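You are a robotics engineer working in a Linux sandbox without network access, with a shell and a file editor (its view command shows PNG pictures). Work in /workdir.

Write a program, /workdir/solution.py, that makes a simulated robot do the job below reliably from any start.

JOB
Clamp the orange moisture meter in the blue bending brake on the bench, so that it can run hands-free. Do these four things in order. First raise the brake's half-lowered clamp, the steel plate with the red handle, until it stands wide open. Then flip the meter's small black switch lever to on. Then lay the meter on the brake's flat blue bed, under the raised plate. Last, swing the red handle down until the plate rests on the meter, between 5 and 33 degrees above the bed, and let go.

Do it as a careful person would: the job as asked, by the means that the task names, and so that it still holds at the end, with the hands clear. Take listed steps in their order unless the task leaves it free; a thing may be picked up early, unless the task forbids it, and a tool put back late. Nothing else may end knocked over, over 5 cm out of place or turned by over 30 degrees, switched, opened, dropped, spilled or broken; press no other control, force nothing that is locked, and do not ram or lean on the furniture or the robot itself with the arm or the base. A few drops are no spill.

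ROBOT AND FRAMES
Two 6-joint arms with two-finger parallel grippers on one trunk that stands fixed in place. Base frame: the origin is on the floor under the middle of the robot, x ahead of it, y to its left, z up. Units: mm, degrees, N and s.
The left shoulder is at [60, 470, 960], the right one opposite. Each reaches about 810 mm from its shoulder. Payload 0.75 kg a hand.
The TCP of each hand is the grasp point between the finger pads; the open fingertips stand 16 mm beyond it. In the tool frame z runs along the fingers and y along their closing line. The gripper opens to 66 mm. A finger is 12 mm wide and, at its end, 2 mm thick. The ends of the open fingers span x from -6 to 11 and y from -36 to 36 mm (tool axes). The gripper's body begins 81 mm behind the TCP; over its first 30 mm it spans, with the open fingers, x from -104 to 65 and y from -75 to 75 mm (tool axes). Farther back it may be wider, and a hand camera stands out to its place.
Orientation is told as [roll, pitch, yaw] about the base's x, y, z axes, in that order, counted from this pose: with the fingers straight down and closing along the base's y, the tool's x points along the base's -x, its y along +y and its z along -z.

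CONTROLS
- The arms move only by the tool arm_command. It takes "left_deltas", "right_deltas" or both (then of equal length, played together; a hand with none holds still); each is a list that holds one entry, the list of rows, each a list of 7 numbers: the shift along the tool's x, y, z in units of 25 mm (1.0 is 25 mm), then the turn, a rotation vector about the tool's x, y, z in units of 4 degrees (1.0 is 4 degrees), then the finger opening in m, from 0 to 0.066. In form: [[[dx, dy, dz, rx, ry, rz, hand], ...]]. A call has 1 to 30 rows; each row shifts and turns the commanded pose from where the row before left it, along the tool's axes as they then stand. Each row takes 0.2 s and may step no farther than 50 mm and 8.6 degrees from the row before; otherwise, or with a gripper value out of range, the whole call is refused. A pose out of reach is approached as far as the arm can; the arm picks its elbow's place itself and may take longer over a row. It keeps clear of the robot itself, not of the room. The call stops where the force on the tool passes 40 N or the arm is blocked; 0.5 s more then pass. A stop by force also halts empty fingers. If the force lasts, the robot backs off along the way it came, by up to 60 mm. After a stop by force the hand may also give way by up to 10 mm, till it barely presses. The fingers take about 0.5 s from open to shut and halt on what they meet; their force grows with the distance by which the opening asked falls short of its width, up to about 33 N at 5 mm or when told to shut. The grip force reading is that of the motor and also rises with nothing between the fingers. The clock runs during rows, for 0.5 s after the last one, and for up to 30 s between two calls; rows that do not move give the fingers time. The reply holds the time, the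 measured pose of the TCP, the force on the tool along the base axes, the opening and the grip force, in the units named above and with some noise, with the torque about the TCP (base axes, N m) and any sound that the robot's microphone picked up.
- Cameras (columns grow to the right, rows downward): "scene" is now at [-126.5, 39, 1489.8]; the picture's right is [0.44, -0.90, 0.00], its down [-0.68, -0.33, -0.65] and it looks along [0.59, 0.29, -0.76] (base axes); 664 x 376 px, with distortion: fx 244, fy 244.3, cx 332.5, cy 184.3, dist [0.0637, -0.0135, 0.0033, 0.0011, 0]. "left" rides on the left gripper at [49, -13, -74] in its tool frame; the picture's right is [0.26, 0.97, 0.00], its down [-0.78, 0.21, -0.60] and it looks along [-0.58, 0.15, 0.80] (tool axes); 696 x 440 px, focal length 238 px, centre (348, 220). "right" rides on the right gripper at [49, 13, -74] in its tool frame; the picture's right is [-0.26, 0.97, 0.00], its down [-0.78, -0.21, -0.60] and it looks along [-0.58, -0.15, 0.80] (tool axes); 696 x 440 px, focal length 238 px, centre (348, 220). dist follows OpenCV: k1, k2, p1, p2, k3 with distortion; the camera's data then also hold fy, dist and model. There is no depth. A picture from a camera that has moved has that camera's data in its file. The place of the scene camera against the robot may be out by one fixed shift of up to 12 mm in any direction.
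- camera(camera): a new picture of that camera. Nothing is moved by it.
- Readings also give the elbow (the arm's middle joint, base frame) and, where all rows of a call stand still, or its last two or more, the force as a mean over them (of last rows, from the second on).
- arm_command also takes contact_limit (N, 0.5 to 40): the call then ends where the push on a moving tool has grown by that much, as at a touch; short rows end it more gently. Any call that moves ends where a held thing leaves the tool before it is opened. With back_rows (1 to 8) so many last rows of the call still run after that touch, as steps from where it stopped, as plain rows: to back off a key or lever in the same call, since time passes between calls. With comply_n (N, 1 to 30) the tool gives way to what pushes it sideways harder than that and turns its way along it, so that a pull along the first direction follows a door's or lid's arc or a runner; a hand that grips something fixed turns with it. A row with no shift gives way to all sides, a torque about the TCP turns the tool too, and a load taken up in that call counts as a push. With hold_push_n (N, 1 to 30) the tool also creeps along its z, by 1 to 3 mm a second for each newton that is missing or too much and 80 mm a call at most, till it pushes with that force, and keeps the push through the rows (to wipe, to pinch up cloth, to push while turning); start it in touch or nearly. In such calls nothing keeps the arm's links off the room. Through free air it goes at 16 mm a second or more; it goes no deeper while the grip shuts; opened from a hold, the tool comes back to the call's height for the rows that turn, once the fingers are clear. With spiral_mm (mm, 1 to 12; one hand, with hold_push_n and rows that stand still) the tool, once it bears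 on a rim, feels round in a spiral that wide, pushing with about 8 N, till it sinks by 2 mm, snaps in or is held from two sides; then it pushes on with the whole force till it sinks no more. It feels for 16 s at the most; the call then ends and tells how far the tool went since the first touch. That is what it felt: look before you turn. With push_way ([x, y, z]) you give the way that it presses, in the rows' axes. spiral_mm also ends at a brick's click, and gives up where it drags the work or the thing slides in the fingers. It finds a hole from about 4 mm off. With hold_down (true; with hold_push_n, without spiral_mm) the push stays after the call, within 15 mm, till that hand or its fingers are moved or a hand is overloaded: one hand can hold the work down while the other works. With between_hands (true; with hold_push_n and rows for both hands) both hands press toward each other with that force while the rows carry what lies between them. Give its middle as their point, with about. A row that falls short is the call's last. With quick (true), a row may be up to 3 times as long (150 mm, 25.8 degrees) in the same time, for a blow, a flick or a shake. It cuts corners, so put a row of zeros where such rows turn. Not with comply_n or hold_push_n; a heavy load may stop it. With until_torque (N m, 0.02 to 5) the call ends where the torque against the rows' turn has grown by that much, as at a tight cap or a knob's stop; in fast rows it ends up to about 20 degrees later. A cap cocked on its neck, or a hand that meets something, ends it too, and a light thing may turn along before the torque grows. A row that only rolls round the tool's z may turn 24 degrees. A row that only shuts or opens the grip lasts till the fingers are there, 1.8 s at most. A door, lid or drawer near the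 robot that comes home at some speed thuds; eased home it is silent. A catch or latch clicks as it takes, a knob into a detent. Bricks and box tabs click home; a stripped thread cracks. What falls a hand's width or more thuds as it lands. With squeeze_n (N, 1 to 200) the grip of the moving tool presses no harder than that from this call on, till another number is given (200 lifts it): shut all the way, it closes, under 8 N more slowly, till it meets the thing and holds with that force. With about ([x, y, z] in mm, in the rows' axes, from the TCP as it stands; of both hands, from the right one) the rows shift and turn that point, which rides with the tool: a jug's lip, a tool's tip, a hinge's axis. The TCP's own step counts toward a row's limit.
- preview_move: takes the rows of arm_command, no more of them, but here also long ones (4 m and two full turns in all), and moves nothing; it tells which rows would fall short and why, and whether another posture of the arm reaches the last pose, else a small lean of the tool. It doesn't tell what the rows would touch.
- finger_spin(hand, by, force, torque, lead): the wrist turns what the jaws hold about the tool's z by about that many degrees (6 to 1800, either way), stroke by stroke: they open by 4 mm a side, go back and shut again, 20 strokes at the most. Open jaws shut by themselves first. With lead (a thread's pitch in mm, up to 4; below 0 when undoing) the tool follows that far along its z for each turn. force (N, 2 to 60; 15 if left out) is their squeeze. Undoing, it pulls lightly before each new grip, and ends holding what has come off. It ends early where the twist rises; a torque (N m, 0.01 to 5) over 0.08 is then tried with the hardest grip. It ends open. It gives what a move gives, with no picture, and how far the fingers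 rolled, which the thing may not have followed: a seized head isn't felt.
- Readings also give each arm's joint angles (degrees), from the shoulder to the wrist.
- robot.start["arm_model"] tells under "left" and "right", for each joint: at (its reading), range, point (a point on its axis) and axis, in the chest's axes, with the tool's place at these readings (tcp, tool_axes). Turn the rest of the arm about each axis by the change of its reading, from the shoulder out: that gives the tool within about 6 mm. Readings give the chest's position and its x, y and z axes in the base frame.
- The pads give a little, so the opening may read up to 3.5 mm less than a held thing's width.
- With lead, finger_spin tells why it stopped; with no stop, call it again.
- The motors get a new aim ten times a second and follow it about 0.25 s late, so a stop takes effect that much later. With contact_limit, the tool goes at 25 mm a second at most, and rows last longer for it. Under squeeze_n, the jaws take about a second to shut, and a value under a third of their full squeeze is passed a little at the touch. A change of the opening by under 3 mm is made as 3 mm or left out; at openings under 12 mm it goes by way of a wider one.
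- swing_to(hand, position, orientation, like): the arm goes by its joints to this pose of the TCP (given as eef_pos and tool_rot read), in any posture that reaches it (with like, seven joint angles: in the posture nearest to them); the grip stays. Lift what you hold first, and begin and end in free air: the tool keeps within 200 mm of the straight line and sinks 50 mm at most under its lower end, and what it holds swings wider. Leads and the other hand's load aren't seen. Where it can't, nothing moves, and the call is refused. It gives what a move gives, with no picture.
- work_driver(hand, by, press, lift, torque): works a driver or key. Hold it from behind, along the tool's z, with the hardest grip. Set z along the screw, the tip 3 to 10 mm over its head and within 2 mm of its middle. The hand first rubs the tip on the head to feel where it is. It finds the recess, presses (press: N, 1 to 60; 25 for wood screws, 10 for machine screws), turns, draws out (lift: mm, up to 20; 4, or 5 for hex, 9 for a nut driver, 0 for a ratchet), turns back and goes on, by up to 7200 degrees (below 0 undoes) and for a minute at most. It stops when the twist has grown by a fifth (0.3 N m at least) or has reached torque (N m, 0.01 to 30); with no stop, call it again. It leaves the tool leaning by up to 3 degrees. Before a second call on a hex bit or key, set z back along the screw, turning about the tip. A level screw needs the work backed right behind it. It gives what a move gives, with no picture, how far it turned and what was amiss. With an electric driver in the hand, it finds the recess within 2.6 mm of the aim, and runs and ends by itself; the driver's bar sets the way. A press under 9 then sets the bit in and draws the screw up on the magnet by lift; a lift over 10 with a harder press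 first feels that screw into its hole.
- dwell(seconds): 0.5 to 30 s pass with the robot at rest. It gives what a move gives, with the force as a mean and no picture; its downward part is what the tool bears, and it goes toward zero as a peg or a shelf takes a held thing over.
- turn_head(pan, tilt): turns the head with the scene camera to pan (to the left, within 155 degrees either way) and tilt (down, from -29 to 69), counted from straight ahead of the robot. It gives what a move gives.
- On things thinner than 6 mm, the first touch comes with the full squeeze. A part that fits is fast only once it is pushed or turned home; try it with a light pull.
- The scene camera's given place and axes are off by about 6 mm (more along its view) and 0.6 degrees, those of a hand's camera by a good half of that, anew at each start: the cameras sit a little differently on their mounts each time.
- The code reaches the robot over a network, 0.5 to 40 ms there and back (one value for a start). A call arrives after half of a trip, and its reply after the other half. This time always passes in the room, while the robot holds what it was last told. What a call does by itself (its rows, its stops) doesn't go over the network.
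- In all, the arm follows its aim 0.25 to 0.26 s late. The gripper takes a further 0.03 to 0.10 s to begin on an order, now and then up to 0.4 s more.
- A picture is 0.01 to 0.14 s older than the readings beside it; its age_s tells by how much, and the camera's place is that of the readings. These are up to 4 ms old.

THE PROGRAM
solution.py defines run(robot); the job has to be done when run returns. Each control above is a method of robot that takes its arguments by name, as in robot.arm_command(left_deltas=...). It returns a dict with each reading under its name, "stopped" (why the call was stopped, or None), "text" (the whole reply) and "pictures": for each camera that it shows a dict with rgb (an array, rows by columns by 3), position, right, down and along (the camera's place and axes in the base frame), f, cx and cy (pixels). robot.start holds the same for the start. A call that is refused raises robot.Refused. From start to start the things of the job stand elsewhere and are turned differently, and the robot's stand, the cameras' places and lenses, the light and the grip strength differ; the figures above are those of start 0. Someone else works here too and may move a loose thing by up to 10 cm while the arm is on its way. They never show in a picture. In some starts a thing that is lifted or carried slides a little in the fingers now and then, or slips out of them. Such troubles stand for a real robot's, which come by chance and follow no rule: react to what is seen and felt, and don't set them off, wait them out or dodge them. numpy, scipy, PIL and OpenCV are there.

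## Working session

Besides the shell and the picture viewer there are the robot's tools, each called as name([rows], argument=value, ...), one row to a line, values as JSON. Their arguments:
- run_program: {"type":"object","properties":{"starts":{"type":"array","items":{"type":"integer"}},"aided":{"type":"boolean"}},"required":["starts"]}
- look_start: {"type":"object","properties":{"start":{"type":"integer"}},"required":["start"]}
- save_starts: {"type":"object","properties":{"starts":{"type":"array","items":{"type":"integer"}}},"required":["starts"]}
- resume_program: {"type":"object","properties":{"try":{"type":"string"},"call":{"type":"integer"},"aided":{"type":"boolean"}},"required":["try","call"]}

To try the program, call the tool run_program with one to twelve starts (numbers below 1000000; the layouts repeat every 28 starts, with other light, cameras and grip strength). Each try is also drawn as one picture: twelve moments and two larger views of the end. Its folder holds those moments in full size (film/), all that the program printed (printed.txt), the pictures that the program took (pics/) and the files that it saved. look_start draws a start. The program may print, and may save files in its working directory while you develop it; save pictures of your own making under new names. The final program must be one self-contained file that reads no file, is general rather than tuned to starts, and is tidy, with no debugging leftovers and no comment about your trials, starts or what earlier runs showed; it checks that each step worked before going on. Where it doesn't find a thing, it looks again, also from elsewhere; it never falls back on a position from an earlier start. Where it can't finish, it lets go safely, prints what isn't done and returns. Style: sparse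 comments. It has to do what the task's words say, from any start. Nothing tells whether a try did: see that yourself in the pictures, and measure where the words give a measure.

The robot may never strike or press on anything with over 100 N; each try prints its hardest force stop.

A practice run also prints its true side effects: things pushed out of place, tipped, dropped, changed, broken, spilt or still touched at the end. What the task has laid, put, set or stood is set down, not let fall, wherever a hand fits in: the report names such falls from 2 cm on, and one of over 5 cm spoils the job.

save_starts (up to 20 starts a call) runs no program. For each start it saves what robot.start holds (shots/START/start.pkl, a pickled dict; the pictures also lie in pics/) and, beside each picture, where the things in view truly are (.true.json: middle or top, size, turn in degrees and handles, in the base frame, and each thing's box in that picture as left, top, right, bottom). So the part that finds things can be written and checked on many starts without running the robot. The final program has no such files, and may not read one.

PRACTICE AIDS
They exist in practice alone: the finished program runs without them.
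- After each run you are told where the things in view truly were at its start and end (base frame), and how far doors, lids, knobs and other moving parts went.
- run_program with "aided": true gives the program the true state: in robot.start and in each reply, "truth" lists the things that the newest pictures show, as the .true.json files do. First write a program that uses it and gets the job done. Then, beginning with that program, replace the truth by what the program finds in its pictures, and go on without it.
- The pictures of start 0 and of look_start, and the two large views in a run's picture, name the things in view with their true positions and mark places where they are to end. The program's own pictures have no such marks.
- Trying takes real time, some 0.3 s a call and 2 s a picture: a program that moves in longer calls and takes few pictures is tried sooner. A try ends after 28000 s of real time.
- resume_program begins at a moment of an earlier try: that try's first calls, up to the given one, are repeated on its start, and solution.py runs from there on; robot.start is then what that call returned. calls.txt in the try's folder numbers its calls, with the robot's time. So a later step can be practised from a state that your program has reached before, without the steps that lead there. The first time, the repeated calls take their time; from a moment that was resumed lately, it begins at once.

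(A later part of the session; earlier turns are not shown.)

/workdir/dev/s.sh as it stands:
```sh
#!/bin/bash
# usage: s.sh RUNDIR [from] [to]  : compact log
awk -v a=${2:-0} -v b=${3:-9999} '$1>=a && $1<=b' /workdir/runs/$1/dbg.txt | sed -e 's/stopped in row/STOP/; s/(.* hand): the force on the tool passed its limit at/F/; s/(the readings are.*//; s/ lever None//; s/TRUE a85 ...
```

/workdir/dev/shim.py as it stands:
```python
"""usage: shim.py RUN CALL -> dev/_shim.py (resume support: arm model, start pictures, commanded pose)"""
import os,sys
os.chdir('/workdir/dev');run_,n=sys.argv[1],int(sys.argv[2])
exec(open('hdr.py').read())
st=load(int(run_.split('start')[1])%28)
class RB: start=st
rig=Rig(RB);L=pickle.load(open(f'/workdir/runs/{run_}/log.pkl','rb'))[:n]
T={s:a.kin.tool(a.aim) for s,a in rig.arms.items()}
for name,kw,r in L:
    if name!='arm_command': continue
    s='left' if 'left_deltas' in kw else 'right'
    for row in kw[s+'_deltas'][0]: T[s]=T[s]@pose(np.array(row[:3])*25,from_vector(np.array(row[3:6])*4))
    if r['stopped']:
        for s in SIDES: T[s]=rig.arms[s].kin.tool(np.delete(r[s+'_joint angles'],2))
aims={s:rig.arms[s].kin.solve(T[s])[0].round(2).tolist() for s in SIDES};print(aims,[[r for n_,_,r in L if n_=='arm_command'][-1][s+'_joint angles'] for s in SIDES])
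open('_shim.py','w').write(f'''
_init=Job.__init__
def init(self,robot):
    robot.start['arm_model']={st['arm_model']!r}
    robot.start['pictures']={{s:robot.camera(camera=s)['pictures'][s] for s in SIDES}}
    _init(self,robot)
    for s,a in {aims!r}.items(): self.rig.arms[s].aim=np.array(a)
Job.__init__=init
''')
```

```bash
cd /workdir && cat src/g_plan.py; cat src/b_kin.py
```

```text
# ---------------------------------------------------------------- planning

def grasp_pose(along, tilt, facing):
    """A grasp across the meter's case. The hand leans back from the end that its camera faces."""
    return pose([0, along, 21.0 - 0.04 * abs(tilt)], turn(2, 90 - 90 * facing) @ turn(0, tilt) @ turn(2, 270) @ DOWN)


def push_pose(tilt, heading):
    """A hand with the tip of its shut fingers at the origin, leaning back from +y."""
    return pose(axes=turn(2, heading) @ turn(0, tilt) @ turn(2, 270) @ DOWN) @ pose([-3.6, 0, -16])


def handle_pose(angle):
    """The grasp of the handle's near leg in the brake's frame. It pivots a little to stay off the bed and wall."""
    nod = -10 + 30 * (np.asarray(angle, float) - 15) / 70
    axes = turn(2, 22) @ turn(1, -nod) @ np.array([[0, 0, 1], [0, -1, 0], [1, 0, 0.0]])
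    return clamp_frame(angle) @ pose([-BAR_HALF, BAR[1], 32], axes) @ pose([0, 0, 5])


def backed(T, by):
    return T @ pose([0, 0, -by])


CARRIES = [(along, tilt, facing) for facing in (1, -1) for tilt in (-15, 0, 10, 20, 30, 38, 44, 50, 55, 60)
           for along in (-36, -22, -10, 2, 14)]
CARRY_POSES = np.array([grasp_pose(along * facing, tilt, facing) for along, tilt, facing in CARRIES])
CARRY_COSTS = np.array([0.12 * abs(along + 7 * np.sin(np.radians(tilt))) + 2 * (tilt < 0) for along, tilt, _ in CARRIES])
HOLD_POSES = np.array([grasp_pose(along, tilt, -1) for along in (22, 36) for tilt in range(0, 51, 10)])
PUSH_POSES = np.array([push_pose(tilt, heading) for tilt in (20, 30, 40, 50) for heading in range(-60, 61, 20)])
PUSH_COSTS = 3 * (1 - PUSH_POSES[:, 0, 1] ** 2)
STROKE = pose([(0, -58, 47), (0, -20, 47)])
PINCHES = [(tilt, heading, skew) for tilt in range(-30, 71, 10) for heading in (0, 90, 180, 270) for skew in (-15, 0, 15)]
PINCH_POSES = np.array([pose([0, 0, 21]) @ push_pose(tilt, heading + skew) @ pose([0, 0, 8]) for tilt, heading, skew in PINCHES])
PINCH_COSTS = np.array([0.3 * abs(skew) + 0.02 * abs(tilt - 35) for tilt, _, skew in PINCHES])
PINCH_GAP = 30.0
METER_SPHERES = (np.array([(x, y, 14) for x in (-14, 14) for y in np.linspace(-51, 51, 6)] + [(0, 70, 14), (0, -28, 45)], float),
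                 np.array([14.5] * 13 + [18.0]))
VIEW_BACK = 75.0
AMPLE, CRAMPED, LEAST, DETOUR = 18.0, 6.0, 3.0, 3.5
LIFT_BENCH, LIFT_BED = 16.0, 30.0
Stops = collections.namedtuple("Stops", "poses ease roll")


def spacing(a, b):
    """The least gap between two sets of spheres, each given as centres (..., n, 3) and radii."""
    distance = np.linalg.norm(a[0][..., :, None, :] - b[0][..., None, :, :], axis=-1)
    return (distance - a[1][:, None] - b[1]).min((-1, -2))


def on_bench(local):
    """How far points of the brake's frame lie inside the bench's near edges."""
    return np.minimum(local[..., 0] - BENCH_CORNER[0], local[..., 1] - BENCH_CORNER[1])


class Planner:
    """Chooses grasps and places by their ease: the least room, in mm, that they leave to things and joint limits."""

    def __init__(self, rig, sight):
        self.arms, self.sight = list(rig.arms.values()), sight
        self.spots = self.beds = self.lay_worth = self.flip_worth = None
        self.push_costs = PUSH_COSTS

    def furniture(self, bench=True):
        things = BRAKE_BODY + Boxes(SURROUNDINGS.items[not bench:]) + (CLAMP_PLATE + CLAMP_HANDLE).moved(clamp_frame(self.sight.angle))
        return things.moved(self.sight.brake) + ROBOT_STAND

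    def other(self, arm):
        return self.arms[1 - self.arms.index(arm)]

    def clearance(self, arm, q, things, opening=OPEN, tips=0.0):
        centres, radii = arm.spheres(q, opening)
        room = things.distance(centres) - radii
        room[..., FINGERTIPS] += tips
        return room.min(-1)

    def ease(self, arm, tools, opening=OPEN):
        q, room = arm.solve(tools)
        ease = np.minimum(1.5 * room, AMPLE)
        near = ease > 0
        if near.any():
            ease[near] = np.minimum(ease[near], self.clearance(arm, q[near], self.furniture(), opening, AMPLE - 2))
        return ease - 0.15 * np.maximum(48 - q[..., 2], 0)

    def reach_ease(self, arm, meters, tools):
        """For each meter pose and each tool pose on it, with the way in."""
        tools = meters[:, None] @ tools
        return np.minimum(self.ease(arm, tools), self.ease(arm, backed(tools, VIEW_BACK)) + 3)

    def stops(self, meters):
        """Places of the meter with the ease of each arm's grasps there, and the wrist's roll in them."""
        ease = np.hstack([self.reach_ease(arm, meters, CARRY_POSES) - CARRY_COSTS for arm in self.arms])
        roll = np.hstack([arm.solve(meters[:, None] @ CARRY_POSES)[0][..., 5] for arm in self.arms])
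        return Stops(meters, ease, roll)

    @staticmethod
    def links(start, goal):
        """Ease of carrying the meter, by start, goal and grasp."""
        turns = np.abs(wrap(np.subtract.outer(*([yaw_of(T) for T in stops.poses] for stops in (start, goal)))))
        unwound = (np.abs(start.roll[:, None] - goal.roll) < 160) & (turns < 140)[..., None]
        return np.where(unwound, np.minimum(start.ease[:, None], goal.ease), -np.inf)

    def flips(self, meters):
        """Ease by meter pose, holding arm, its grasp and the other hand's pose."""
        table = []
        for holder in self.arms:
            pusher = self.other(holder)
            holds, pushes = meters[:, None] @ HOLD_POSES, meters[:, None] @ STROKE[1] @ PUSH_POSES
            push = np.minimum(self.reach_ease(pusher, meters, STROKE[0] @ PUSH_POSES), self.ease(pusher, pushes, 0.0))
            ease = np.minimum(self.reach_ease(holder, meters, HOLD_POSES)[:, :, None], push[:, None] - self.push_costs)
            m, h, p = np.nonzero(ease > 0)
            (a, ra), (b, rb) = (arm.spheres(arm.solve(T)[0], OPEN) for arm, T in ((holder, holds), (pusher, pushes)))
            apart = spacing((a[m, h, 12:], ra[12:]), (b[m, p, 12:], rb[12:]))
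            ease[m, h, p] = np.minimum(ease[m, h, p], 0.5 * apart)
            table.append(ease)
        dragged = apply(inverse(self.sight.brake) @ meters, METER_SPHERES[0] + [0, 20, 0])
        ahead = (BRAKE_BODY.distance(dragged) - METER_SPHERES[1]).min(1) + 10
        return np.minimum(np.stack(table, 1), np.where(self.sight.on_bed(meters), 0, ahead)[:, None, None, None])

    def distrust(self, push):
        """Count against the pushes that are like one that failed."""
        self.push_costs = self.push_costs + 3.0 * np.array([gap(push, other)[1] < 25 for other in PUSH_POSES])
        self.prepare()

    def prepare(self):
        """Rate spots on the bench by how well the job goes on from them."""
        brake = self.sight.brake
        x, y, yaw = np.mgrid[-230:-139:15, -245:-119:20, -180:180:15].reshape(3, -1)
        spots = pose(np.c_[x, y, 0 * x], turn(2, yaw))
        body = apply(spots, METER_SPHERES[0])
        inside = on_bench(body).min(1) - 14
        fit = (inside > 0) & ((BRAKE_BODY.distance(body) - METER_SPHERES[1]).min(1) > 18)
        self.spots = self.stops(brake @ spots[fit])
        self.spots.ease[:] -= 0.12 * np.maximum(25 - inside[fit], 0)[:, None]

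        x, y, yaw = np.mgrid[-60:21:10, -146:-137:8, -60:61:5].reshape(3, -1)
        beds = pose(np.c_[x, y, np.full(len(x), BED_Z)], turn(2, yaw))
        fit = (METER_SOLID.distance(apply(inverse(beds), GAUGE_PINS)).min(1) > 15) & (np.abs(yaw) >= 20)
        self.beds = self.stops(brake @ beds[fit])
        lifted = self.stops(shifted(self.beds.poses, UP * LIFT_BED))
        self.beds.ease[:] = np.minimum(self.beds.ease, lifted.ease) - 0.05 * np.abs(x[fit])[:, None]

        moves = self.links(self.spots, self.spots).max(2)

        def spread(worth):
            for _ in range(3):
                worth = np.maximum(worth, np.minimum(moves, worth).max(1) - DETOUR)
            return worth

        self.lay_worth = spread(self.links(self.spots, self.beds).max((1, 2)))
        self.flip_worth = spread(np.minimum(self.flips(self.spots.poses).max((1, 2, 3)), self.lay_worth + DETOUR))

    def options(self, switched, detour):
        """What to do next with the meter, best first: flip its lever, carry it to the bed or a spot, or else tow it."""
        if self.spots is None:
            self.prepare()
        meter = self.sight.meter
        now, found = self.stops(meter[None]), []
        goals = [(self.spots, self.lay_worth if switched else self.flip_worth, detour)]
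        if switched:
            goals.append((self.beds, np.full(len(self.beds.poses), np.inf), 0.0))
        else:
            ease = self.flips(meter[None])[0]
            for k in np.argsort(-ease, axis=None)[:3]:
                side, hold, push = np.unravel_index(k, ease.shape)
                found.append((ease.flat[k], ease.flat[k], ("flip", self.arms[side], HOLD_POSES[hold], PUSH_POSES[push])))
        for goal, onward, cost in goals:
            distance, angle = np.array([gap(meter, place) for place in goal.poses]).T
            ease = self.links(now, goal)[0]
            worth = np.minimum(ease, onward[:, None]) + 0.05 * (now.ease + goal.ease - 2 * AMPLE)
            worth -= (cost + 0.003 * distance + 0.006 * angle)[:, None]
            worth[(distance < 12) & (angle < 10)] = -np.inf
            for k in np.argsort(-worth.max(0))[:6]:
                i, (side, grasp) = worth[:, k].argmax(), divmod(k, len(CARRY_POSES))
                found.append((worth[i, k], ease[i, k], ("carry", self.arms[side], CARRY_POSES[grasp], goal.poses[i])))
        if not self.sight.on_bed(meter):
            found += [(np.inf if now.ease.max() < CRAMPED else -np.inf, AMPLE, tow) for tow in self.tows(meter, switched)]
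        return [option for _, ease, option in sorted(found, key=lambda item: -item[0]) if ease > LEAST]

    def tows(self, meter, switched):
        """The best way to draw the meter by its lever to where there is room for a grasp of its case."""
        brake = self.sight.brake
        x, y = np.mgrid[-120:121:15, -90:91:15].reshape(2, -1)
        ways = shifted(meter, np.linspace(0, 1, 6)[:, None, None] * (np.c_[x, y, 0 * x] @ brake[:3, :3].T))
        body = apply(inverse(brake) @ ways, METER_SPHERES[0])
        room = np.minimum(BRAKE_BODY.distance(body) - METER_SPHERES[1], on_bench(body)).min(2)
        goals = ways[-1, (room >= np.minimum(room[0] - 1, 12)).all(0) & (room[-1] > 12) & (np.hypot(x, y) > 20)]
        if not len(goals):
            return
        worth = self.stops(goals).ease.max(1) - 0.03 * np.linalg.norm(goals[:, :3, 3] - meter[:3, 3], axis=1)
        pinches = pose(LEVER_PIVOT, turn(0, -LEVER_LEAN if switched else LEVER_LEAN)) @ PINCH_POSES
        tools, case, table = meter @ pinches, Boxes(METER_SOLID.items[:1]).moved(meter), []
        for arm in self.arms:
            start = np.min([self.ease(arm, tools, PINCH_GAP), self.ease(arm, backed(tools, 30)) + 3,
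                            self.ease(arm, backed(tools, VIEW_BACK)) + 3,
                            self.clearance(arm, arm.solve(tools)[0], case, PINCH_GAP) + 12], 0)
            ease = np.minimum(start, self.ease(arm, goals[:, None] @ pinches, PINCH_GAP))
            table.append(np.where(ease > LEAST, ease + worth[:, None] - PINCH_COSTS, -np.inf))
        side, goal, pinch = np.unravel_index(np.argmax(table), np.shape(table))
        if table[side][goal, pinch] > -np.inf:
            yield "tow", self.arms[side], pinches[pinch], goals[goal]

    def lookouts(self):
        """Tool poses from which a hand's camera overlooks the bench beside and before the brake."""
        for x, y in ((-210, -240), (-90, -250), (-220, -100)):
            tools = self.sight.brake @ pose([x, y, 150]) @ PUSH_POSES
            ease = np.array([self.ease(arm, tools) for arm in self.arms]) + 3 * PUSH_POSES[:, 2, 2] ** 2
            side, best = np.unravel_index(ease.argmax(), ease.shape)
            if ease[side, best] > 10:
                yield self.arms[side], tools[best]

    def arm_route(self, arm, goal):
        things = self.furniture()
        if self.sight.meter is not None:
            things += METER_SOLID.moved(self.sight.meter)
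        other = self.other(arm)
        beside = other.spheres(other.q, other.reading("opening"))

        def clearance(q):
            return np.minimum(self.clearance(arm, q, things, arm.grip), spacing(arm.spheres(q, arm.grip), beside))

        path = route(arm.q, goal, MM_PER_DEGREE, (arm.kin.low, arm.kin.high), clearance, 30.0)
        if path is None:
            raise Trouble(f"no free way for the {arm.side} arm")
        return path

    def lifted(self, meter):
        """A level pose that clears the bench or the bed."""
        height = self.sight.brake[2, 3] + (BED_Z + LIFT_BED if self.sight.on_bed(meter) else LIFT_BENCH)
        return flat_pose(*meter[:2, 3], max(meter[2, 3], height), yaw_of(meter))

    def clear_below(self, arm, grasp):
        """Whether the held meter can go straight down onto the bench."""
        way = line(self.sight.meter, self.sight.beneath(self.sight.meter))
        body = apply(inverse(self.sight.brake) @ way, METER_SPHERES[0])
        room = np.minimum(BRAKE_BODY.distance(body) - METER_SPHERES[1], on_bench(body)).min()
        return not self.sight.on_bed(way[-1]) and room > 6 and self.ease(arm, way[-1:] @ grasp)[0] > LEAST

    def meter_route(self, arm, grasp, goal):
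        """Level poses of the held meter to just above a goal, or None. It stays over the bench and rises well beside the brake."""
        brake, things, raised = self.sight.brake, self.furniture(), self.furniture(bench=False)
        overhang = boxes([(-165, 165, -210, 0, 62, BED_Z + 12)], brake)
        a, b = (np.r_[T[:3, 3], yaw_of(T)] for T in map(self.lifted, (self.sight.meter, goal)))
        b[3] = a[3] + wrap(b[3] - a[3])

        def poses(states):
            return pose(states[:, :3], turn(2, states[:, 3]))

        def clearance(states):
            T = poses(states)
            q, room = arm.solve(T @ grasp)
            centres = apply(T, METER_SPHERES[0])
            body = (raised.distance(centres) - METER_SPHERES[1]).min(1)
            case = (overhang.distance(centres) - METER_SPHERES[1])[:, :-1].min(1)
            edge = on_bench(apply(inverse(brake), states[:, :3])) - 15
            return np.min([2.5 * room, self.clearance(arm, q, things, OPEN, AMPLE), body, case, edge], 0)

        low, high = np.minimum(a, b), np.maximum(a, b)
        limits = low - [150, 150, 0, 45], high + [150, 150, 0, 45]
        path = route(a, b, np.array([1, 1, 1, 2.0]), limits, clearance, 15.0)
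        return None if path is None else poses(path)


# ---------------------------------------------------------------- arm model

HAND_SPHERES = 25
FINGERTIPS = [0, 1, 2, 6, 7, 8]


def hand_spheres(side, opening):
    """Centres and radii, in the tool frame, of spheres that cover the hand."""
    mirror = 1 if side == "right" else -1
    finger = [(-1, 1, 12, 4.5), (6, 1, 12, 4.5), (1, 3, 0, 8), (-1, 7, -17, 14), (-4, 13, -40, 21), (-5, 14, -62, 25)]
    balls = [(x, way * (opening / 2 + y), z, r) for way in (-1, 1) for x, y, z, r in finger]
    balls += [(x, y, -96, 26) for x in (-20, 10) for y in (-50, -17, 17, 50)]
    balls += [(52, 13 * mirror, -80, 20), (-78, 0, -119, 40), (-42, 0, -128, 27), (0, 0, -135, 40), (0, 0, -168, 40)]
    balls = np.array(balls, float)
    return balls[:, :3], balls[:, 3]


class Kinematics:
    """One arm: base turn, shoulder, elbow and a spherical wrist that is kept bent one way."""

    def __init__(self, start, side):
        model = start["arm_model"][side]
        points = np.array(model["point"]) + start["chest position"]
        upper = points[3] - points[1]
        self.side = side
        self.mirror = np.sign(model["axis"][0][2])
        self.shoulder = points[1]
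        self.upper = np.linalg.norm(upper)
        self.fore = np.linalg.norm(points[5] - points[3])
        self.hand = np.linalg.norm(np.array(model["tcp"]) - model["point"][5])
        self.crank = np.degrees(np.arctan2((upper @ turn(2, self.mirror * model["at"][0]))[0], upper[2])) - model["at"][1]
        self.low, self.high = (np.delete(model["range"], 2, 0) + [6, -6]).T
        self.low[2], self.low[4] = 20.0, 14.0

    def links(self, q):
        """Elbow, wrist and tool pose at joint angles q (..., 6)."""
        q = np.moveaxis(np.asarray(q, float), -1, 0)
        base = turn(2, self.mirror * q[0])
        elbow = self.shoulder + self.upper * (base @ turn(1, q[1] + self.crank))[..., 2]
        fore = base @ turn(1, q[1] + q[2])
        wrist = elbow + self.fore * fore[..., 2]
        axes = fore @ turn(2, self.mirror * q[3]) @ turn(1, q[4]) @ turn(2, self.mirror * q[5])
        return elbow, wrist, pose(wrist + self.hand * axes[..., 2], axes)

    def tool(self, q):
        return self.links(q)[2]

    def solve(self, T):
        """Joint angles for tool poses T, and the least room they leave to a joint limit or to full stretch."""
        w = T[..., :3, 3] - self.hand * T[..., :3, 2] - self.shoulder
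        reach = np.linalg.norm(w, axis=-1)
        heading = np.degrees(np.arctan2(w[..., 1], w[..., 0]))
        bend = np.arccos(np.clip((reach ** 2 - self.upper ** 2 - self.fore ** 2) / (2 * self.upper * self.fore), -1, 0.99))
        lean = np.degrees(np.arccos(w[..., 2] / reach)
                          - np.arctan2(self.fore * np.sin(bend), self.upper + self.fore * np.cos(bend)))
        bend = np.degrees(bend)
        W = np.swapaxes(turn(2, heading) @ turn(1, lean + bend), -1, -2) @ T[..., :3, :3]
        wrist = np.degrees([np.arctan2(W[..., 1, 2], W[..., 0, 2]), np.arccos(np.clip(W[..., 2, 2], -1, 1)),
                            np.arctan2(W[..., 2, 1], -W[..., 2, 0])])
        q = np.stack([self.mirror * heading, lean - self.crank, bend + self.crank,
                      self.mirror * wrist[0], wrist[1], self.mirror * wrist[2]], -1)
        room = np.minimum(q - self.low, self.high - q)
        room[..., 2] = np.minimum(self.high[2] - q[..., 2], 0.6 * (self.upper + self.fore - 1 - reach))
        return q, room.min(-1)

    def spheres(self, q, opening):
        elbow, wrist, T = self.links(q)
        centres, radii = hand_spheres(self.side, opening)
        links = [wrist + t * (elbow - wrist) for t in np.linspace(0, 1, 8)]
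        links += [elbow + t * (self.shoulder - elbow) for t in (0.2, 0.4, 0.6)]
        return (np.concatenate([apply(T, centres), np.stack(links, -2)], -2),
                np.r_[radii, 45, 45, 45, 38, 38, 42, 55, 62, 55, 40, 40])
```

```bash
cd /workdir && grep -E '^(30|32|34|36) ' runs/029_start128/dbg.txt | cut -c1-400; python3 dev/shim.py 027_start128 130 && python3 dev/shim2.py 027_start128 130 right -36 44 1 -50 -146 100 -25 && python3 dev/build.py dev/log.py dev/_shim.py dev/_held.py; dev/s.sh 027_start128 116 142
```

```text
30   r n 30 t 281.9 at [ 360.    42.9 1005.9] F [-7 -8 -4] o 55.4 stopped in row 26 (right hand): the force on the tool passed its limit at 40 N (the readin stopped in row 26 (right hand)=the force on the tool passed its limit at 40 N (the readings are from after the stop); the commanded pose is now the measured one
32   r n 12 t 283.3 at [ 359.4   44.4 1018.8] F [-24 -24  -8] o 55.4 stopped in row 3 (right hand): the force on the tool passed its limit at 40 N (the reading stopped in row 3 (right hand)=the force on the tool passed its limit at 40 N (the readings are from after the stop); the commanded pose is now the measured one
34   r n 13 t 286.1 at [ 367.7   45.7 1025.1] F [-12 -12  -3] o 55.4 stopped in row 6 (right hand): the force on the tool passed its limit at 40 N (the reading stopped in row 6 (right hand)=the force on the tool passed its limit at 40 N (the readings are from after the stop); the commanded pose is now the measured one
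36   r n 12 t 288.0 at [ 367.7   46.3 1022.7] F [-12 -11  -2] o 55.4 stopped in row 3 (right hand): the force on the tool passed its limit at 40 N (the reading stopped in row 3 (right hand)=the force on the tool passed its limit at 40 N (the readings are from after the stop); the commanded pose is now the measured one
{'left': [24.79, -45.84, 110.04, 0.2, 100.07, -0.27], 'right': [46.16, 48.35, 23.62, 13.54, 65.71, 162.71]} [[24.2, -46.2, 0.0, 110.2, 0.6, 99.9, -0.8], [46.1, 51.4, 0.0, 18.7, 13.0, 68.6, 163.2]]
116 r n 5 t 203.8 at [340.8 44.1 881.3] F [ -7 -10 4] o 55.4 
117 LOOK r held [-1. 0. -2.3 0.1 0.7 -0. ] be 51/0.88 br 139/0.62 me 115/0.67 di 83/0.88 a85.3 (-227.9,-144.2,-1.7|0.5) tcp [ 0.3 -34.8 20.1] t43 ON TRUE (-225.9,-143.5,0.0|1.0) tilt0 sw25
118 r n 14 t 207.4 at [337.5 6. 936.1] F [13 17 -6] o 55.2 
119 LOOK r held [ 2. 0.1 2.7 0. -0.5 0.1] be 87/0.78 br 248/0.57 me 126/0.69 di 62/0.81 a85.3 (-227.5,-189.0,29.4|-1.6) tcp [ 0.4 -40.8 38.6] t59 ON TRUE (-227.2,-185.5,7.0|-2.0) tilt16 sw25
120 r n 16 t 211.9 at [ 334.7 -39.1 1039.4] F [12 15 -1] o 55.2 
121 LOOK r held [ 0.3 -0. -1.2 -0.2 -0.4 0.1] be 23/0.73 br 418/0.79 me 127/0.70 di 62/0.72 a85.3 (-230.0,-234.2,129.1|-5.3) tcp [ 0.5 -40.5 38.5] t60 ON TRUE (-229.6,-230.5,108.0|-5.0) tilt16 sw25
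122 r n 13 t 215.4 at [ 367.1 -34.5 1054. ] F [-15 -14 -8] o 55.2 
123 LOOK r held [-0.5 -0.1 1.2 -0.2 -0.1 -0.2] be 38/0.68 br 396/0.77 me 124/0.60 di 58/0.70 a85.3 (-198.5,-233.5,144.9|-6.2) tcp [ 0.8 -40.7 37.2] t65 ON TRUE (-197.7,-228.5,115.0|-6.0) tilt21 sw25
124 r n 13 t 219.9 at [ 386.8 -6.7 1060.1] F [-12 -16 -6] o 55.2 
125 LOOK r held [-0.3 -0.2 -0. 0.2 0.1 -0.1] be 81/0.80 br 303/0.66 me 121/0.66 di 58/0.70 a85.3 (-173.5,-205.6,148.4|-18.1) tcp [ 0.4 -42.5 37.9] t65 ON TRUE (-172.0,-201.2,119.0|-18.0) tilt22 sw25
126 r n 18 t 225.3 at [ 438. 16. 1061.9] F [-16 -17 -8] o 55.2 
127 LOOK r held [1.8 0.3 0.3 0. 0.4 0.2] be 78/0.89 br 315/0.68 cl 10/0.40 me 120/0.71 di 57/0.68 a85.3 (-119.4,-183.4,150.3|-21.2) tcp [ 0.2 -42.8 37.8] t65 ON TRUE (-119.3,-179.1,121.0|-21.0) tilt22 sw25
128 r n 30 t 233.1 at [ 498.8 40.9 1061.9] F [-8 -8 -3] o 55.2 
129 r n 3 t 234.2 at [ 502.2 39.7 1061.2] F [ -8 -11 -4] o 55.2 
130 LOOK r held [-2.2 2.9 -0.8 -0.9 -0.4 -0.3] be 78/0.74 br 343/0.75 cl 61/0.41 me 120/0.78 di 57/0.60 a85.3 (-56.5,-159.5,148.4|-26.1) tcp [ 0. -42.8 37.1] t66 ON TRUE (-54.8,-156.8,119.0|-26.0) tilt23 sw25
130 == set_down (-50.0,-146.0,100.0|-25.0)
131 r n 30 t 239.7 at [ 500.2 44.3 1039.1] F [-22 -24 -11] o 55.2 STOP 18 F 40 N (the readin stopped in row 18 (right hand)=the force on the tool passed its limit at 40 N 
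132 r n 24 t 240.8 at [ 501. 45.2 1039.7] F [-5 -6 -2] o 55.2 STOP 3 F 40 N (the reading stopped in row 3 (right hand)=the force on the tool passed its limit at 40 N 
133 LOOK r held [-0.1 -0.3 -0.6 0.1 0.1 0.1] be 80/0.74 br 345/0.81 cl 40/0.36 me 120/0.79 di 57/0.60 a85.3 (-55.7,-156.4,127.4|-25.5) tcp [ 0.1 -42.8 37.2] t66 ON TRUE (-53.7,-153.9,99.0|-25.0) tilt22 sw25
134 r n 29 t 243.9 at [ 500.5 45.1 1036.5] F [ -9 -10 -5] o 55.2 STOP 6 F 40 N (the reading stopped in row 6 (right hand)=the force on the tool passed its limit at 40 N 
135 LOOK r held [-0.1 -0.3 0.4 -0.1 -0.2 -0.2] be 81/0.73 br 343/0.82 cl 39/0.34 me 120/0.79 di 57/0.60 a85.3 (-56.1,-156.5,125.2|-25.6) tcp [ 0. -42.8 37.2] t66 ON TRUE (-53.7,-153.9,97.0|-25.0) tilt22 sw25
136 r n 27 t 246.4 at [ 499.7 45.1 1039. ] F [-10 -10 -6] o 55.2 STOP 3 F 40 N (the reading stopped in row 3 (right hand)=the force on the tool passed its limit at 40 N 
137 LOOK r held [ 0.6 0. -0. 0.1 0.2 0.1] be 81/0.75 br 344/0.79 cl 43/0.46 me 120/0.79 di 57/0.61 a85.3 (-56.4,-155.7,127.5|-25.5) tcp [ 0.1 -42.8 37.2] t66 ON TRUE (-54.7,-152.9,100.0|-25.0) tilt22 sw25
138 r n 25 t 248.8 at [ 499.3 45.3 1038.6] F [-4 -4 -1] o 55.2 STOP 3 F 40 N (the reading stopped in row 3 (right hand)=the force on the tool passed its limit at 40 N 
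139 LOOK r held [-0.1 0. -0.2 0. -0. 0. ] be 81/0.75 br 348/0.81 cl 43/0.42 me 121/0.79 di 58/0.62 a85.3 (-57.3,-154.7,127.6|-25.5) tcp [ 0. -42.5 37.2] t65 ON TRUE (-55.7,-151.9,101.0|-25.0) tilt20 sw25
140 r n 20 t 251.3 at [ 498.4 44.6 1033.1] F [-16 -16 -9] o 55.2 STOP 4 F 40 N (the reading stopped in row 4 (right hand)=the force on the tool passed its limit at 40 N 
141 LOOK r held [-0.2 0.2 0.1 -0. 0. 0. ] be 81/0.74 br 334/0.81 cl 39/0.37 me 120/0.77 di 58/0.61 a85.3 (-58.5,-155.4,122.2|-25.4) tcp [ 0.1 -42.5 37.3] t65 ON TRUE (-56.7,-152.9,95.0|-25.0) tilt21 sw25
141 == let_go
142 r n 1 t 253.4 at [ 498.5 45.3 1033.9] F [15 16 4] o 55.2 
```

resume_program(try="027_start128", call=130, aided=true)

```text
start 128: the program ran to its end; ended at 368 s after 68 calls; force stops 8, the hardest at 40 N; side effects: none; picture: runs/030_start128/film.png
truly, at the start (base frame, mm): flashing brake clamp middle [570.0, 170.0, 1035.0], turned to 35.0 degrees (shut 0.0, open 85.0); moisture meter power switch middle [383.0, 32.0, 904.0], turned to -0.0 degrees (shut 0.0, open 50.0); moisture meter middle [423.0, 24.0, 874.0], turned -102.0 degrees; flashing brake bed top [570.0, 105.0, 960.0], turned 0.0 degrees; emergency light cord middle [565.0, 413.0, 1117.0]; anchors tilt bin middle [487.0, 267.0, 1321.0], turned to -0.0 degrees (shut 0.0, open 42.0); duct fan wheel middle [577.0, 620.0, 960.0], turned to -0.0 degrees (shut 0.0, open 360.0); barb tees tilt bin middle [612.0, 267.0, 1321.0], turned to -0.0 degrees (shut 0.0, open 42.0)
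truly, at the end (base frame, mm): flashing brake clamp middle [570.0, 157.0, 1014.0], turned to 18.8 degrees (shut 0.0, open 85.0); moisture meter power switch middle [559.0, 69.0, 1004.0], turned to 50.0 degrees (shut 0.0, open 50.0); moisture meter middle [573.0, 94.0, 974.0], turned -30.0 degrees; flashing brake bed top [570.0, 105.0, 960.0], turned 0.0 degrees; anchors tilt bin middle [487.0, 267.0, 1321.0], turned to -0.0 degrees (shut 0.0, open 42.0)
truly, parts that move: flashing brake clamp turns from 0 (shut) to 85 (open) degrees: 35 at the start, 18.8 to 85 on the way, 18.8 at the end; moisture meter power switch turns from 0 (shut) to 50 (open) degrees: -0 at the start, -0 to 50 on the way, 50 at the end; anchors tilt bin turns from 0 (shut) to 42 (open) degrees: -0 at the start, -0 to -0 on the way, -0 at the end; duct fan wheel turns from 0 (shut) to 360 (open) degrees: -0 at the start, -0 to -0 on the way, -0 at the end; barb tees tilt bin turns from 0 (shut) to 42 (open) degrees: -0 at the start, -0 to -0 on the way, -0 at the end; flashing brake apron lever turns from 0 (shut) to 92 (open) degrees: -0 at the start, -0 to -0 on the way, -0 at the end; clamps tilt bin turns from 0 (shut) to 42 (open) degrees: -0 at the start, -0 to -0 on the way, -0 at the end; flashing strip leg turns from 0 (shut) to 110 (open) degrees: 0 at the start, 0 to 0 on the way, 0 at the end
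Done: the meter is on, and the plate rests on it at 19 degrees.
```

```bash
cd /workdir && dev/s.sh 030_start128 | cut -c1-200 | head -90
```

```text
1 r n 21 t 237.2 at [ 493.5 32.6 1069.2] F [ -9 -12 -5] o 55.2 STOP 12 F 40 N (the readin stopped in row 12 (right hand)=the force on the tool passed its limit at 40 N 
2 LOOK r held [ 0.2 -0.5 0.2 -0.1 -0. -0. ] be 74/0.76 br 336/0.76 cl 63/0.53 me 120/0.78 di 57/0.60 a85.3 (-63.4,-169.5,157.5|-26.4) tcp [ 0.1 -42.7 37.1] t66 ON TRUE (-60.8,-166.8,128.0|-26.0) tilt2
2 == set_down (-50.0,-146.0,100.0|-25.0)
3 r n 30 t 239.7 at [ 493.6 33.3 1068.8] F [3 2 2] o 55.2 STOP 4 F 40 N (the reading stopped in row 4 (right hand)=the force on the tool passed its limit at 40 N 
4 LOOK r held [-0.1 0.1 -0.1 0.1 0.1 0. ] be 74/0.77 br 334/0.76 cl 64/0.53 me 120/0.79 di 57/0.60 a85.3 (-63.8,-167.6,157.2|-26.4) tcp [ 0.1 -42.7 37.1] t66 ON TRUE (-61.8,-164.8,128.0|-26.0) tilt22 
5 r n 30 t 242.7 at [ 493.7 33.9 1068.5] F [10 10 5] o 55.2 STOP 6 F 40 N (the reading stopped in row 6 (right hand)=the force on the tool passed its limit at 40 N 
6 LOOK r held [-0.4 0.1 -0. -0. -0.1 -0. ] be 76/0.77 br 336/0.78 cl 66/0.52 me 120/0.77 di 57/0.59 a85.3 (-63.7,-166.4,157.2|-26.4) tcp [ 0. -42.8 37. ] t66 ON TRUE (-60.8,-163.8,129.0|-26.0) tilt21 
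7 r n 30 t 245.3 at [ 491.8 34.2 1071.1] F [11 10 6] o 55.2 STOP 4 F 40 N (the reading stopped in row 4 (right hand)=the force on the tool passed its limit at 40 N 
8 LOOK r held [ 0.4 0.1 0.1 -0. -0.1 -0.1] be 75/0.78 br 341/0.77 cl 68/0.52 me 120/0.78 di 57/0.60 a85.3 (-64.9,-165.6,160.2|-26.4) tcp [ -0. -42.8 37. ] t66 ON TRUE (-62.8,-163.8,132.0|-26.0) tilt21
9 r n 30 t 247.5 at [ 491.2 33. 1072. ] F [-24 -24 -13] o 55.2 STOP 3 F 40 N (the reading stopped in row 3 (right hand)=the force on the tool passed its limit at 40 N 
10 LOOK r held [-0.1 -0. -0. -0. 0. -0. ] be 75/0.77 br 339/0.76 cl 67/0.51 me 119/0.77 di 57/0.61 a85.3 (-66.0,-167.0,160.8|-26.3) tcp [ 0. -42.8 37. ] t66 ON TRUE (-63.8,-164.8,133.0|-26.0) tilt21 s
11 r n 30 t 249.8 at [ 491.3 33.8 1069.2] F [ -9 -10 -6] o 55.2 STOP 4 F 40 N (the reading stopped in row 4 (right hand)=the force on the tool passed its limit at 40 N 
12 LOOK r held [ 0.1 0.2 -0.5 0. 0. 0. ] be 75/0.78 br 338/0.76 cl 67/0.49 me 119/0.78 di 57/0.59 a85.3 (-65.9,-165.4,157.9|-26.1) tcp [ 0. -42.9 36.9] t66 ON TRUE (-63.8,-163.8,130.0|-26.0) tilt21 sw
12 == let_go
13 r n 1 t 251.6 at [ 491.7 34. 1066.7] F [6 7 1] o 55.2 
14 r n 5 t 253.3 at [ 491.6 34.1 1067.1] F [-2 -2 -5] o 66.0 
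15 r n 7 t 255.3 at [ 483.2 16.2 1102.8] F [22 23 7] o 66.0 
16 r n 9 t 257.6 at [ 469.2 -15.3 1121.2] F [22 20 12] o 66.0 
17 LOOK r [-0.2 0.1 -0. -0. -0. -0. ] be 73/0.81 br 394/0.74 cl 68/0.82 me 57/0.83 di 38/0.70 a85.3 (-42.8,-189.0,100.0|4.2) tcp [-58. -46.7 161. ] t39 ON TRUE (-43.5,-189.5,100.0|4.0) tilt0 sw25
18 r n 28 t 266.2 at [ 193.4 -418.2 1155.7] F [6 5 9] o 66.0 
19 SURVEY True be 62/0.79 br 216/0.77 cl 100/0.79 me 26/0.80 di 10/0.67 a85.3 (-41.9,-189.4,100.0|4.0) TRUE (-43.5,-189.5,100.0|4.0) tilt0 sw25
19 == find_meter
20 SURVEY True be 62/0.79 br 216/0.76 cl 100/0.78 me 26/0.81 di 10/0.66 a85.3 (-41.5,-189.4,100.0|4.7) TRUE (-43.5,-189.5,100.0|4.0) tilt0 sw25
20 == carry right g-22 t60 c+1 (-0.0,-146.0,100.0|-30.0)
20 == take right g-22 t60 c+1
21 r n 30 t 279.9 at [ 531.8 -51.4 1027.3] F [-22 -12 -2] o 66.0 
22 r n 1 t 280.6 at [ 532.1 -51. 1027.5] F [-14 -8 0] o 66.0 
23 LOOK r [-0.1 -0.2 -1. 0.4 -0.2 -0.3] be 83/0.68 br 505/0.74 cl 10/0.43 me 93/0.64 di 45/0.73 a85.3 (-43.5,-188.4,100.0|3.6) tcp [ 2.4 -87.7 65.5] t61 ON TRUE (-43.5,-189.5,100.0|4.0) tilt0 sw25
24 r n 5 t 282.5 at [ 528.1 -25.7 1017.9] F [-24 -15 -3] o 66.0 
25 r n 5 t 284.0 at [ 527.4 -8.7 1006.5] F [-22 -15 -2] o 66.0 
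26 LOOK r [ 0.1 -0.1 -0. 0.1 -0. 0.2] be 89/0.84 br 331/0.74 cl 4/0.16 me 124/0.70 di 58/0.71 a85.3 (-43.3,-188.8,100.0|3.6) tcp [ 0.7 -44.8 45.4] t60 ON TRUE (-43.5,-189.5,100.0|4.0) tilt0 sw25
27 r n 8 t 286.4 at [524.7 13.9 981. ] F [-22 -14 0] o 66.0 
28 r n 5 t 288.1 at [525.4 15.1 981. ] F [4 3 4] o 55.4 
29 LOOK r held [-0. -0.3 -0.4 0.2 -0. -0.1] be 85/0.84 br 220/0.76 me 111/0.75 di 76/0.63 a85.3 (-43.4,-188.3,100.6|3.5) tcp [ 0.2 -21.5 19.2] t60 ON TRUE (-43.5,-188.5,100.0|4.0) tilt0 sw25
30 r n 27 t 292.3 at [ 529.5 16.9 1009.5] F [-14 -9 -3] o 55.4 STOP 14 F 40 N (the readin stopped in row 14 (right hand)=the force on the tool passed its limit at 40 N 
31 LOOK r held [ 0.6 0.8 0.4 -0.1 0. -0.1] be 82/0.80 br 286/0.78 cl 20/0.35 me 108/0.75 di 76/0.62 a85.3 (-37.9,-185.6,129.5|1.7) tcp [ 0.2 -21.5 19.2] t60 ON TRUE (-38.8,-186.5,128.0|2.0) tilt0 sw25
32 r n 17 t 294.5 at [ 529. 17.6 1011.2] F [-20 -12 -6] o 55.4 STOP 3 F 40 N (the reading stopped in row 3 (right hand)=the force on the tool passed its limit at 40 N 
33 LOOK r held [-0.1 -0.3 -0.2 -0.1 -0. -0. ] be 81/0.78 br 292/0.77 cl 20/0.36 me 108/0.76 di 76/0.62 a85.3 (-39.0,-185.9,130.8|1.3) tcp [ 0.2 -21.5 19.2] t60 ON TRUE (-39.9,-186.5,130.0|1.0) tilt0 s
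34 r n 16 t 299.1 at [ 546.6 45. 1009.3] F [14 11 -4] o 55.4 
35 LOOK r held [-0.2 -0.1 0.4 -0.5 0.1 0.3] be 29/0.69 br 281/0.75 cl 61/0.53 me 111/0.79 di 76/0.63 a85.3 (-13.8,-159.8,129.5|-18.9) tcp [ 0.1 -21.4 19. ] t60 ON TRUE (-15.1,-160.1,128.0|-19.0) tilt0
36 r n 10 t 302.8 at [ 557.3 61.1 1015.1] F [5 3 2] o 55.4 
37 LOOK r held [-0.5 0.1 -0. -0.2 0.1 -0. ] be 7/0.48 br 310/0.74 cl 95/0.48 me 107/0.78 di 76/0.63 a85.3 (0.7,-144.9,135.2|-29.9) tcp [ 0.1 -21.3 19. ] t60 ON TRUE (-0.2,-145.6,134.0|-30.0) tilt0 sw2
37 == set_down (-0.0,-146.0,100.0|-30.0)
38 r n 8 t 305.8 at [556.4 59.9 986.8] F [4 5 5] o 55.4 
39 LOOK r held [-0.5 0.2 1. -0.2 -0. -0.3] be 3/0.10 br 311/0.71 cl 45/0.59 me 111/0.79 di 76/0.63 a85.3 (-0.5,-146.2,107.7|-30.1) tcp [ 0.2 -21.3 18.8] t60 ON TRUE (-0.2,-146.6,107.0|-30.0) tilt0 sw2
40 r n 4 t 307.9 at [556. 60.2 981.4] F [1 1 5] o 55.4 
41 LOOK r held [ 0. -0.1 -0.3 0. 0.1 0.2] be 1/0.00 br 302/0.69 cl 40/0.56 me 112/0.76 di 76/0.63 a85.3 (-0.4,-146.2,101.1|-30.0) tcp [ 0.2 -21.4 18.9] t60 ON TRUE (-1.2,-146.6,100.0|-30.0) tilt0 sw25
41 == let_go
42 r n 1 t 309.4 at [556.3 60.1 981.1] F [10 8 2] o 55.4 
43 r n 5 t 311.5 at [556. 60.1 981. ] F [-4 -2 -1] o 66.0 
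44 r n 12 t 314.5 at [ 545.6 39.7 1012.5] F [24 20 -1] o 66.0 
45 r n 13 t 317.6 at [ 523.7 3.3 1020.8] F [19 16 -1] o 66.0 
46 LOOK r [-0.3 -0.5 -0.3 0.1 -0.2 -0. ] be 51/0.85 br 372/0.78 cl 71/0.47 me 96/0.86 di 47/0.71 a85.3 (-0.2,-146.4,100.0|-30.0) tcp [ -0. -87. 59.5] t61 ON TRUE (-0.2,-146.6,100.0|-30.0) tilt0 sw25
46 == lower_clamp
46 == swing 18.0
47 r n 28 t 324.1 at [ 191.9 -418.8 1153.8] F [7 4 9] o 66.0 
48 l n 30 t 331.0 at [ 289.3 238.2 1053.7] F [-8 10 -6] o 66.0 
49 l n 13 t 334.1 at [ 400.1 216.9 1094.5] F [ 3 -2 6] o 66.0 
50 CLOOK l [ 4.8 7.8 2. -1. -4. 4.5] be 0/0.00 br 267/0.56 cl 188/0.58 me 65/0.71 di 20/0.48 a83.0 TRUE (-0.2,-146.6,100.0|-30.0) tilt0 sw25
51 l n 6 t 336.2 at [ 435.3 232. 1082.3] F [-2 -2 4] o 66.0 
52 CLOOK l [-3. 5.8 1. 0.6 -0.2 -0.6] be 0/0.00 br 279/0.57 cl 217/0.58 me 70/0.62 di 21/0.51 a84.2 TRUE (-0.2,-146.6,100.0|-30.0) tilt0 sw25
53 l n 4 t 338.1 at [ 450. 239. 1076.8] F [-9 11 -2] o 66.0 
54 l n 5 t 339.8 at [ 451.1 239. 1077.3] F [-9 10 -2] o 44.0 
55 l n 6 t 341.5 at [ 474.1 248.3 1070.9] F [-19 12 0] o 43.6 
56 l n 5 t 343.2 at [ 475.3 249.3 1068.3] F [-14 8 0] o 11.2 
57 l n 28 t 349.4 at [ 473.6 157.3 1034.7] F [-19 22 -1] o 10.6 
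58 l n 2 t 350.3 at [ 474. 157.3 1034.3] F [-23 25 2] o 10.6 
59 l n 1 t 351.0 at [ 473.9 157.3 1034.5] F [-14 13 2] o 10.6 
60 l n 5 t 352.7 at [ 474.5 155.4 1034. ] F [-8 11 0] o 43.6 
61 l n 7 t 354.7 at [ 425.5 136.4 1048.4] F [ 10 -15 -3] o 43.6 
62 l n 5 t 356.4 at [ 425. 136.8 1048.5] F [ 8 -15 -3] o 65.6 
63 CLOOK l [ 8.5 -1.1 -2. -1.3 0.1 -0.2] be 35/0.68 br 386/0.65 cl 270/0.58 me 14/0.68 di 3/0.37 a18.5 TRUE a18.8 TRUE (-0.2,-146.6,100.0|-30.0) tilt0 sw25
64 l n 30 t 363.7 at [ 221.3 273.1 1135.4] F [ 4 -10 8] o 65.6 
65 l n 17 t 367.6 at [ 206.4 410.7 1153.9] F [ 5 -5 9] o 65.6 
66 SURVEY False be 62/0.78 br 228/0.75 cl 115/0.66 me 16/0.80 di 3/0.53 a18.6 (-0.2,-146.4,100.0|-30.0) TRUE a18.8 TRUE (-0.2,-146.6,100.0|-30.0) tilt0 sw25
```

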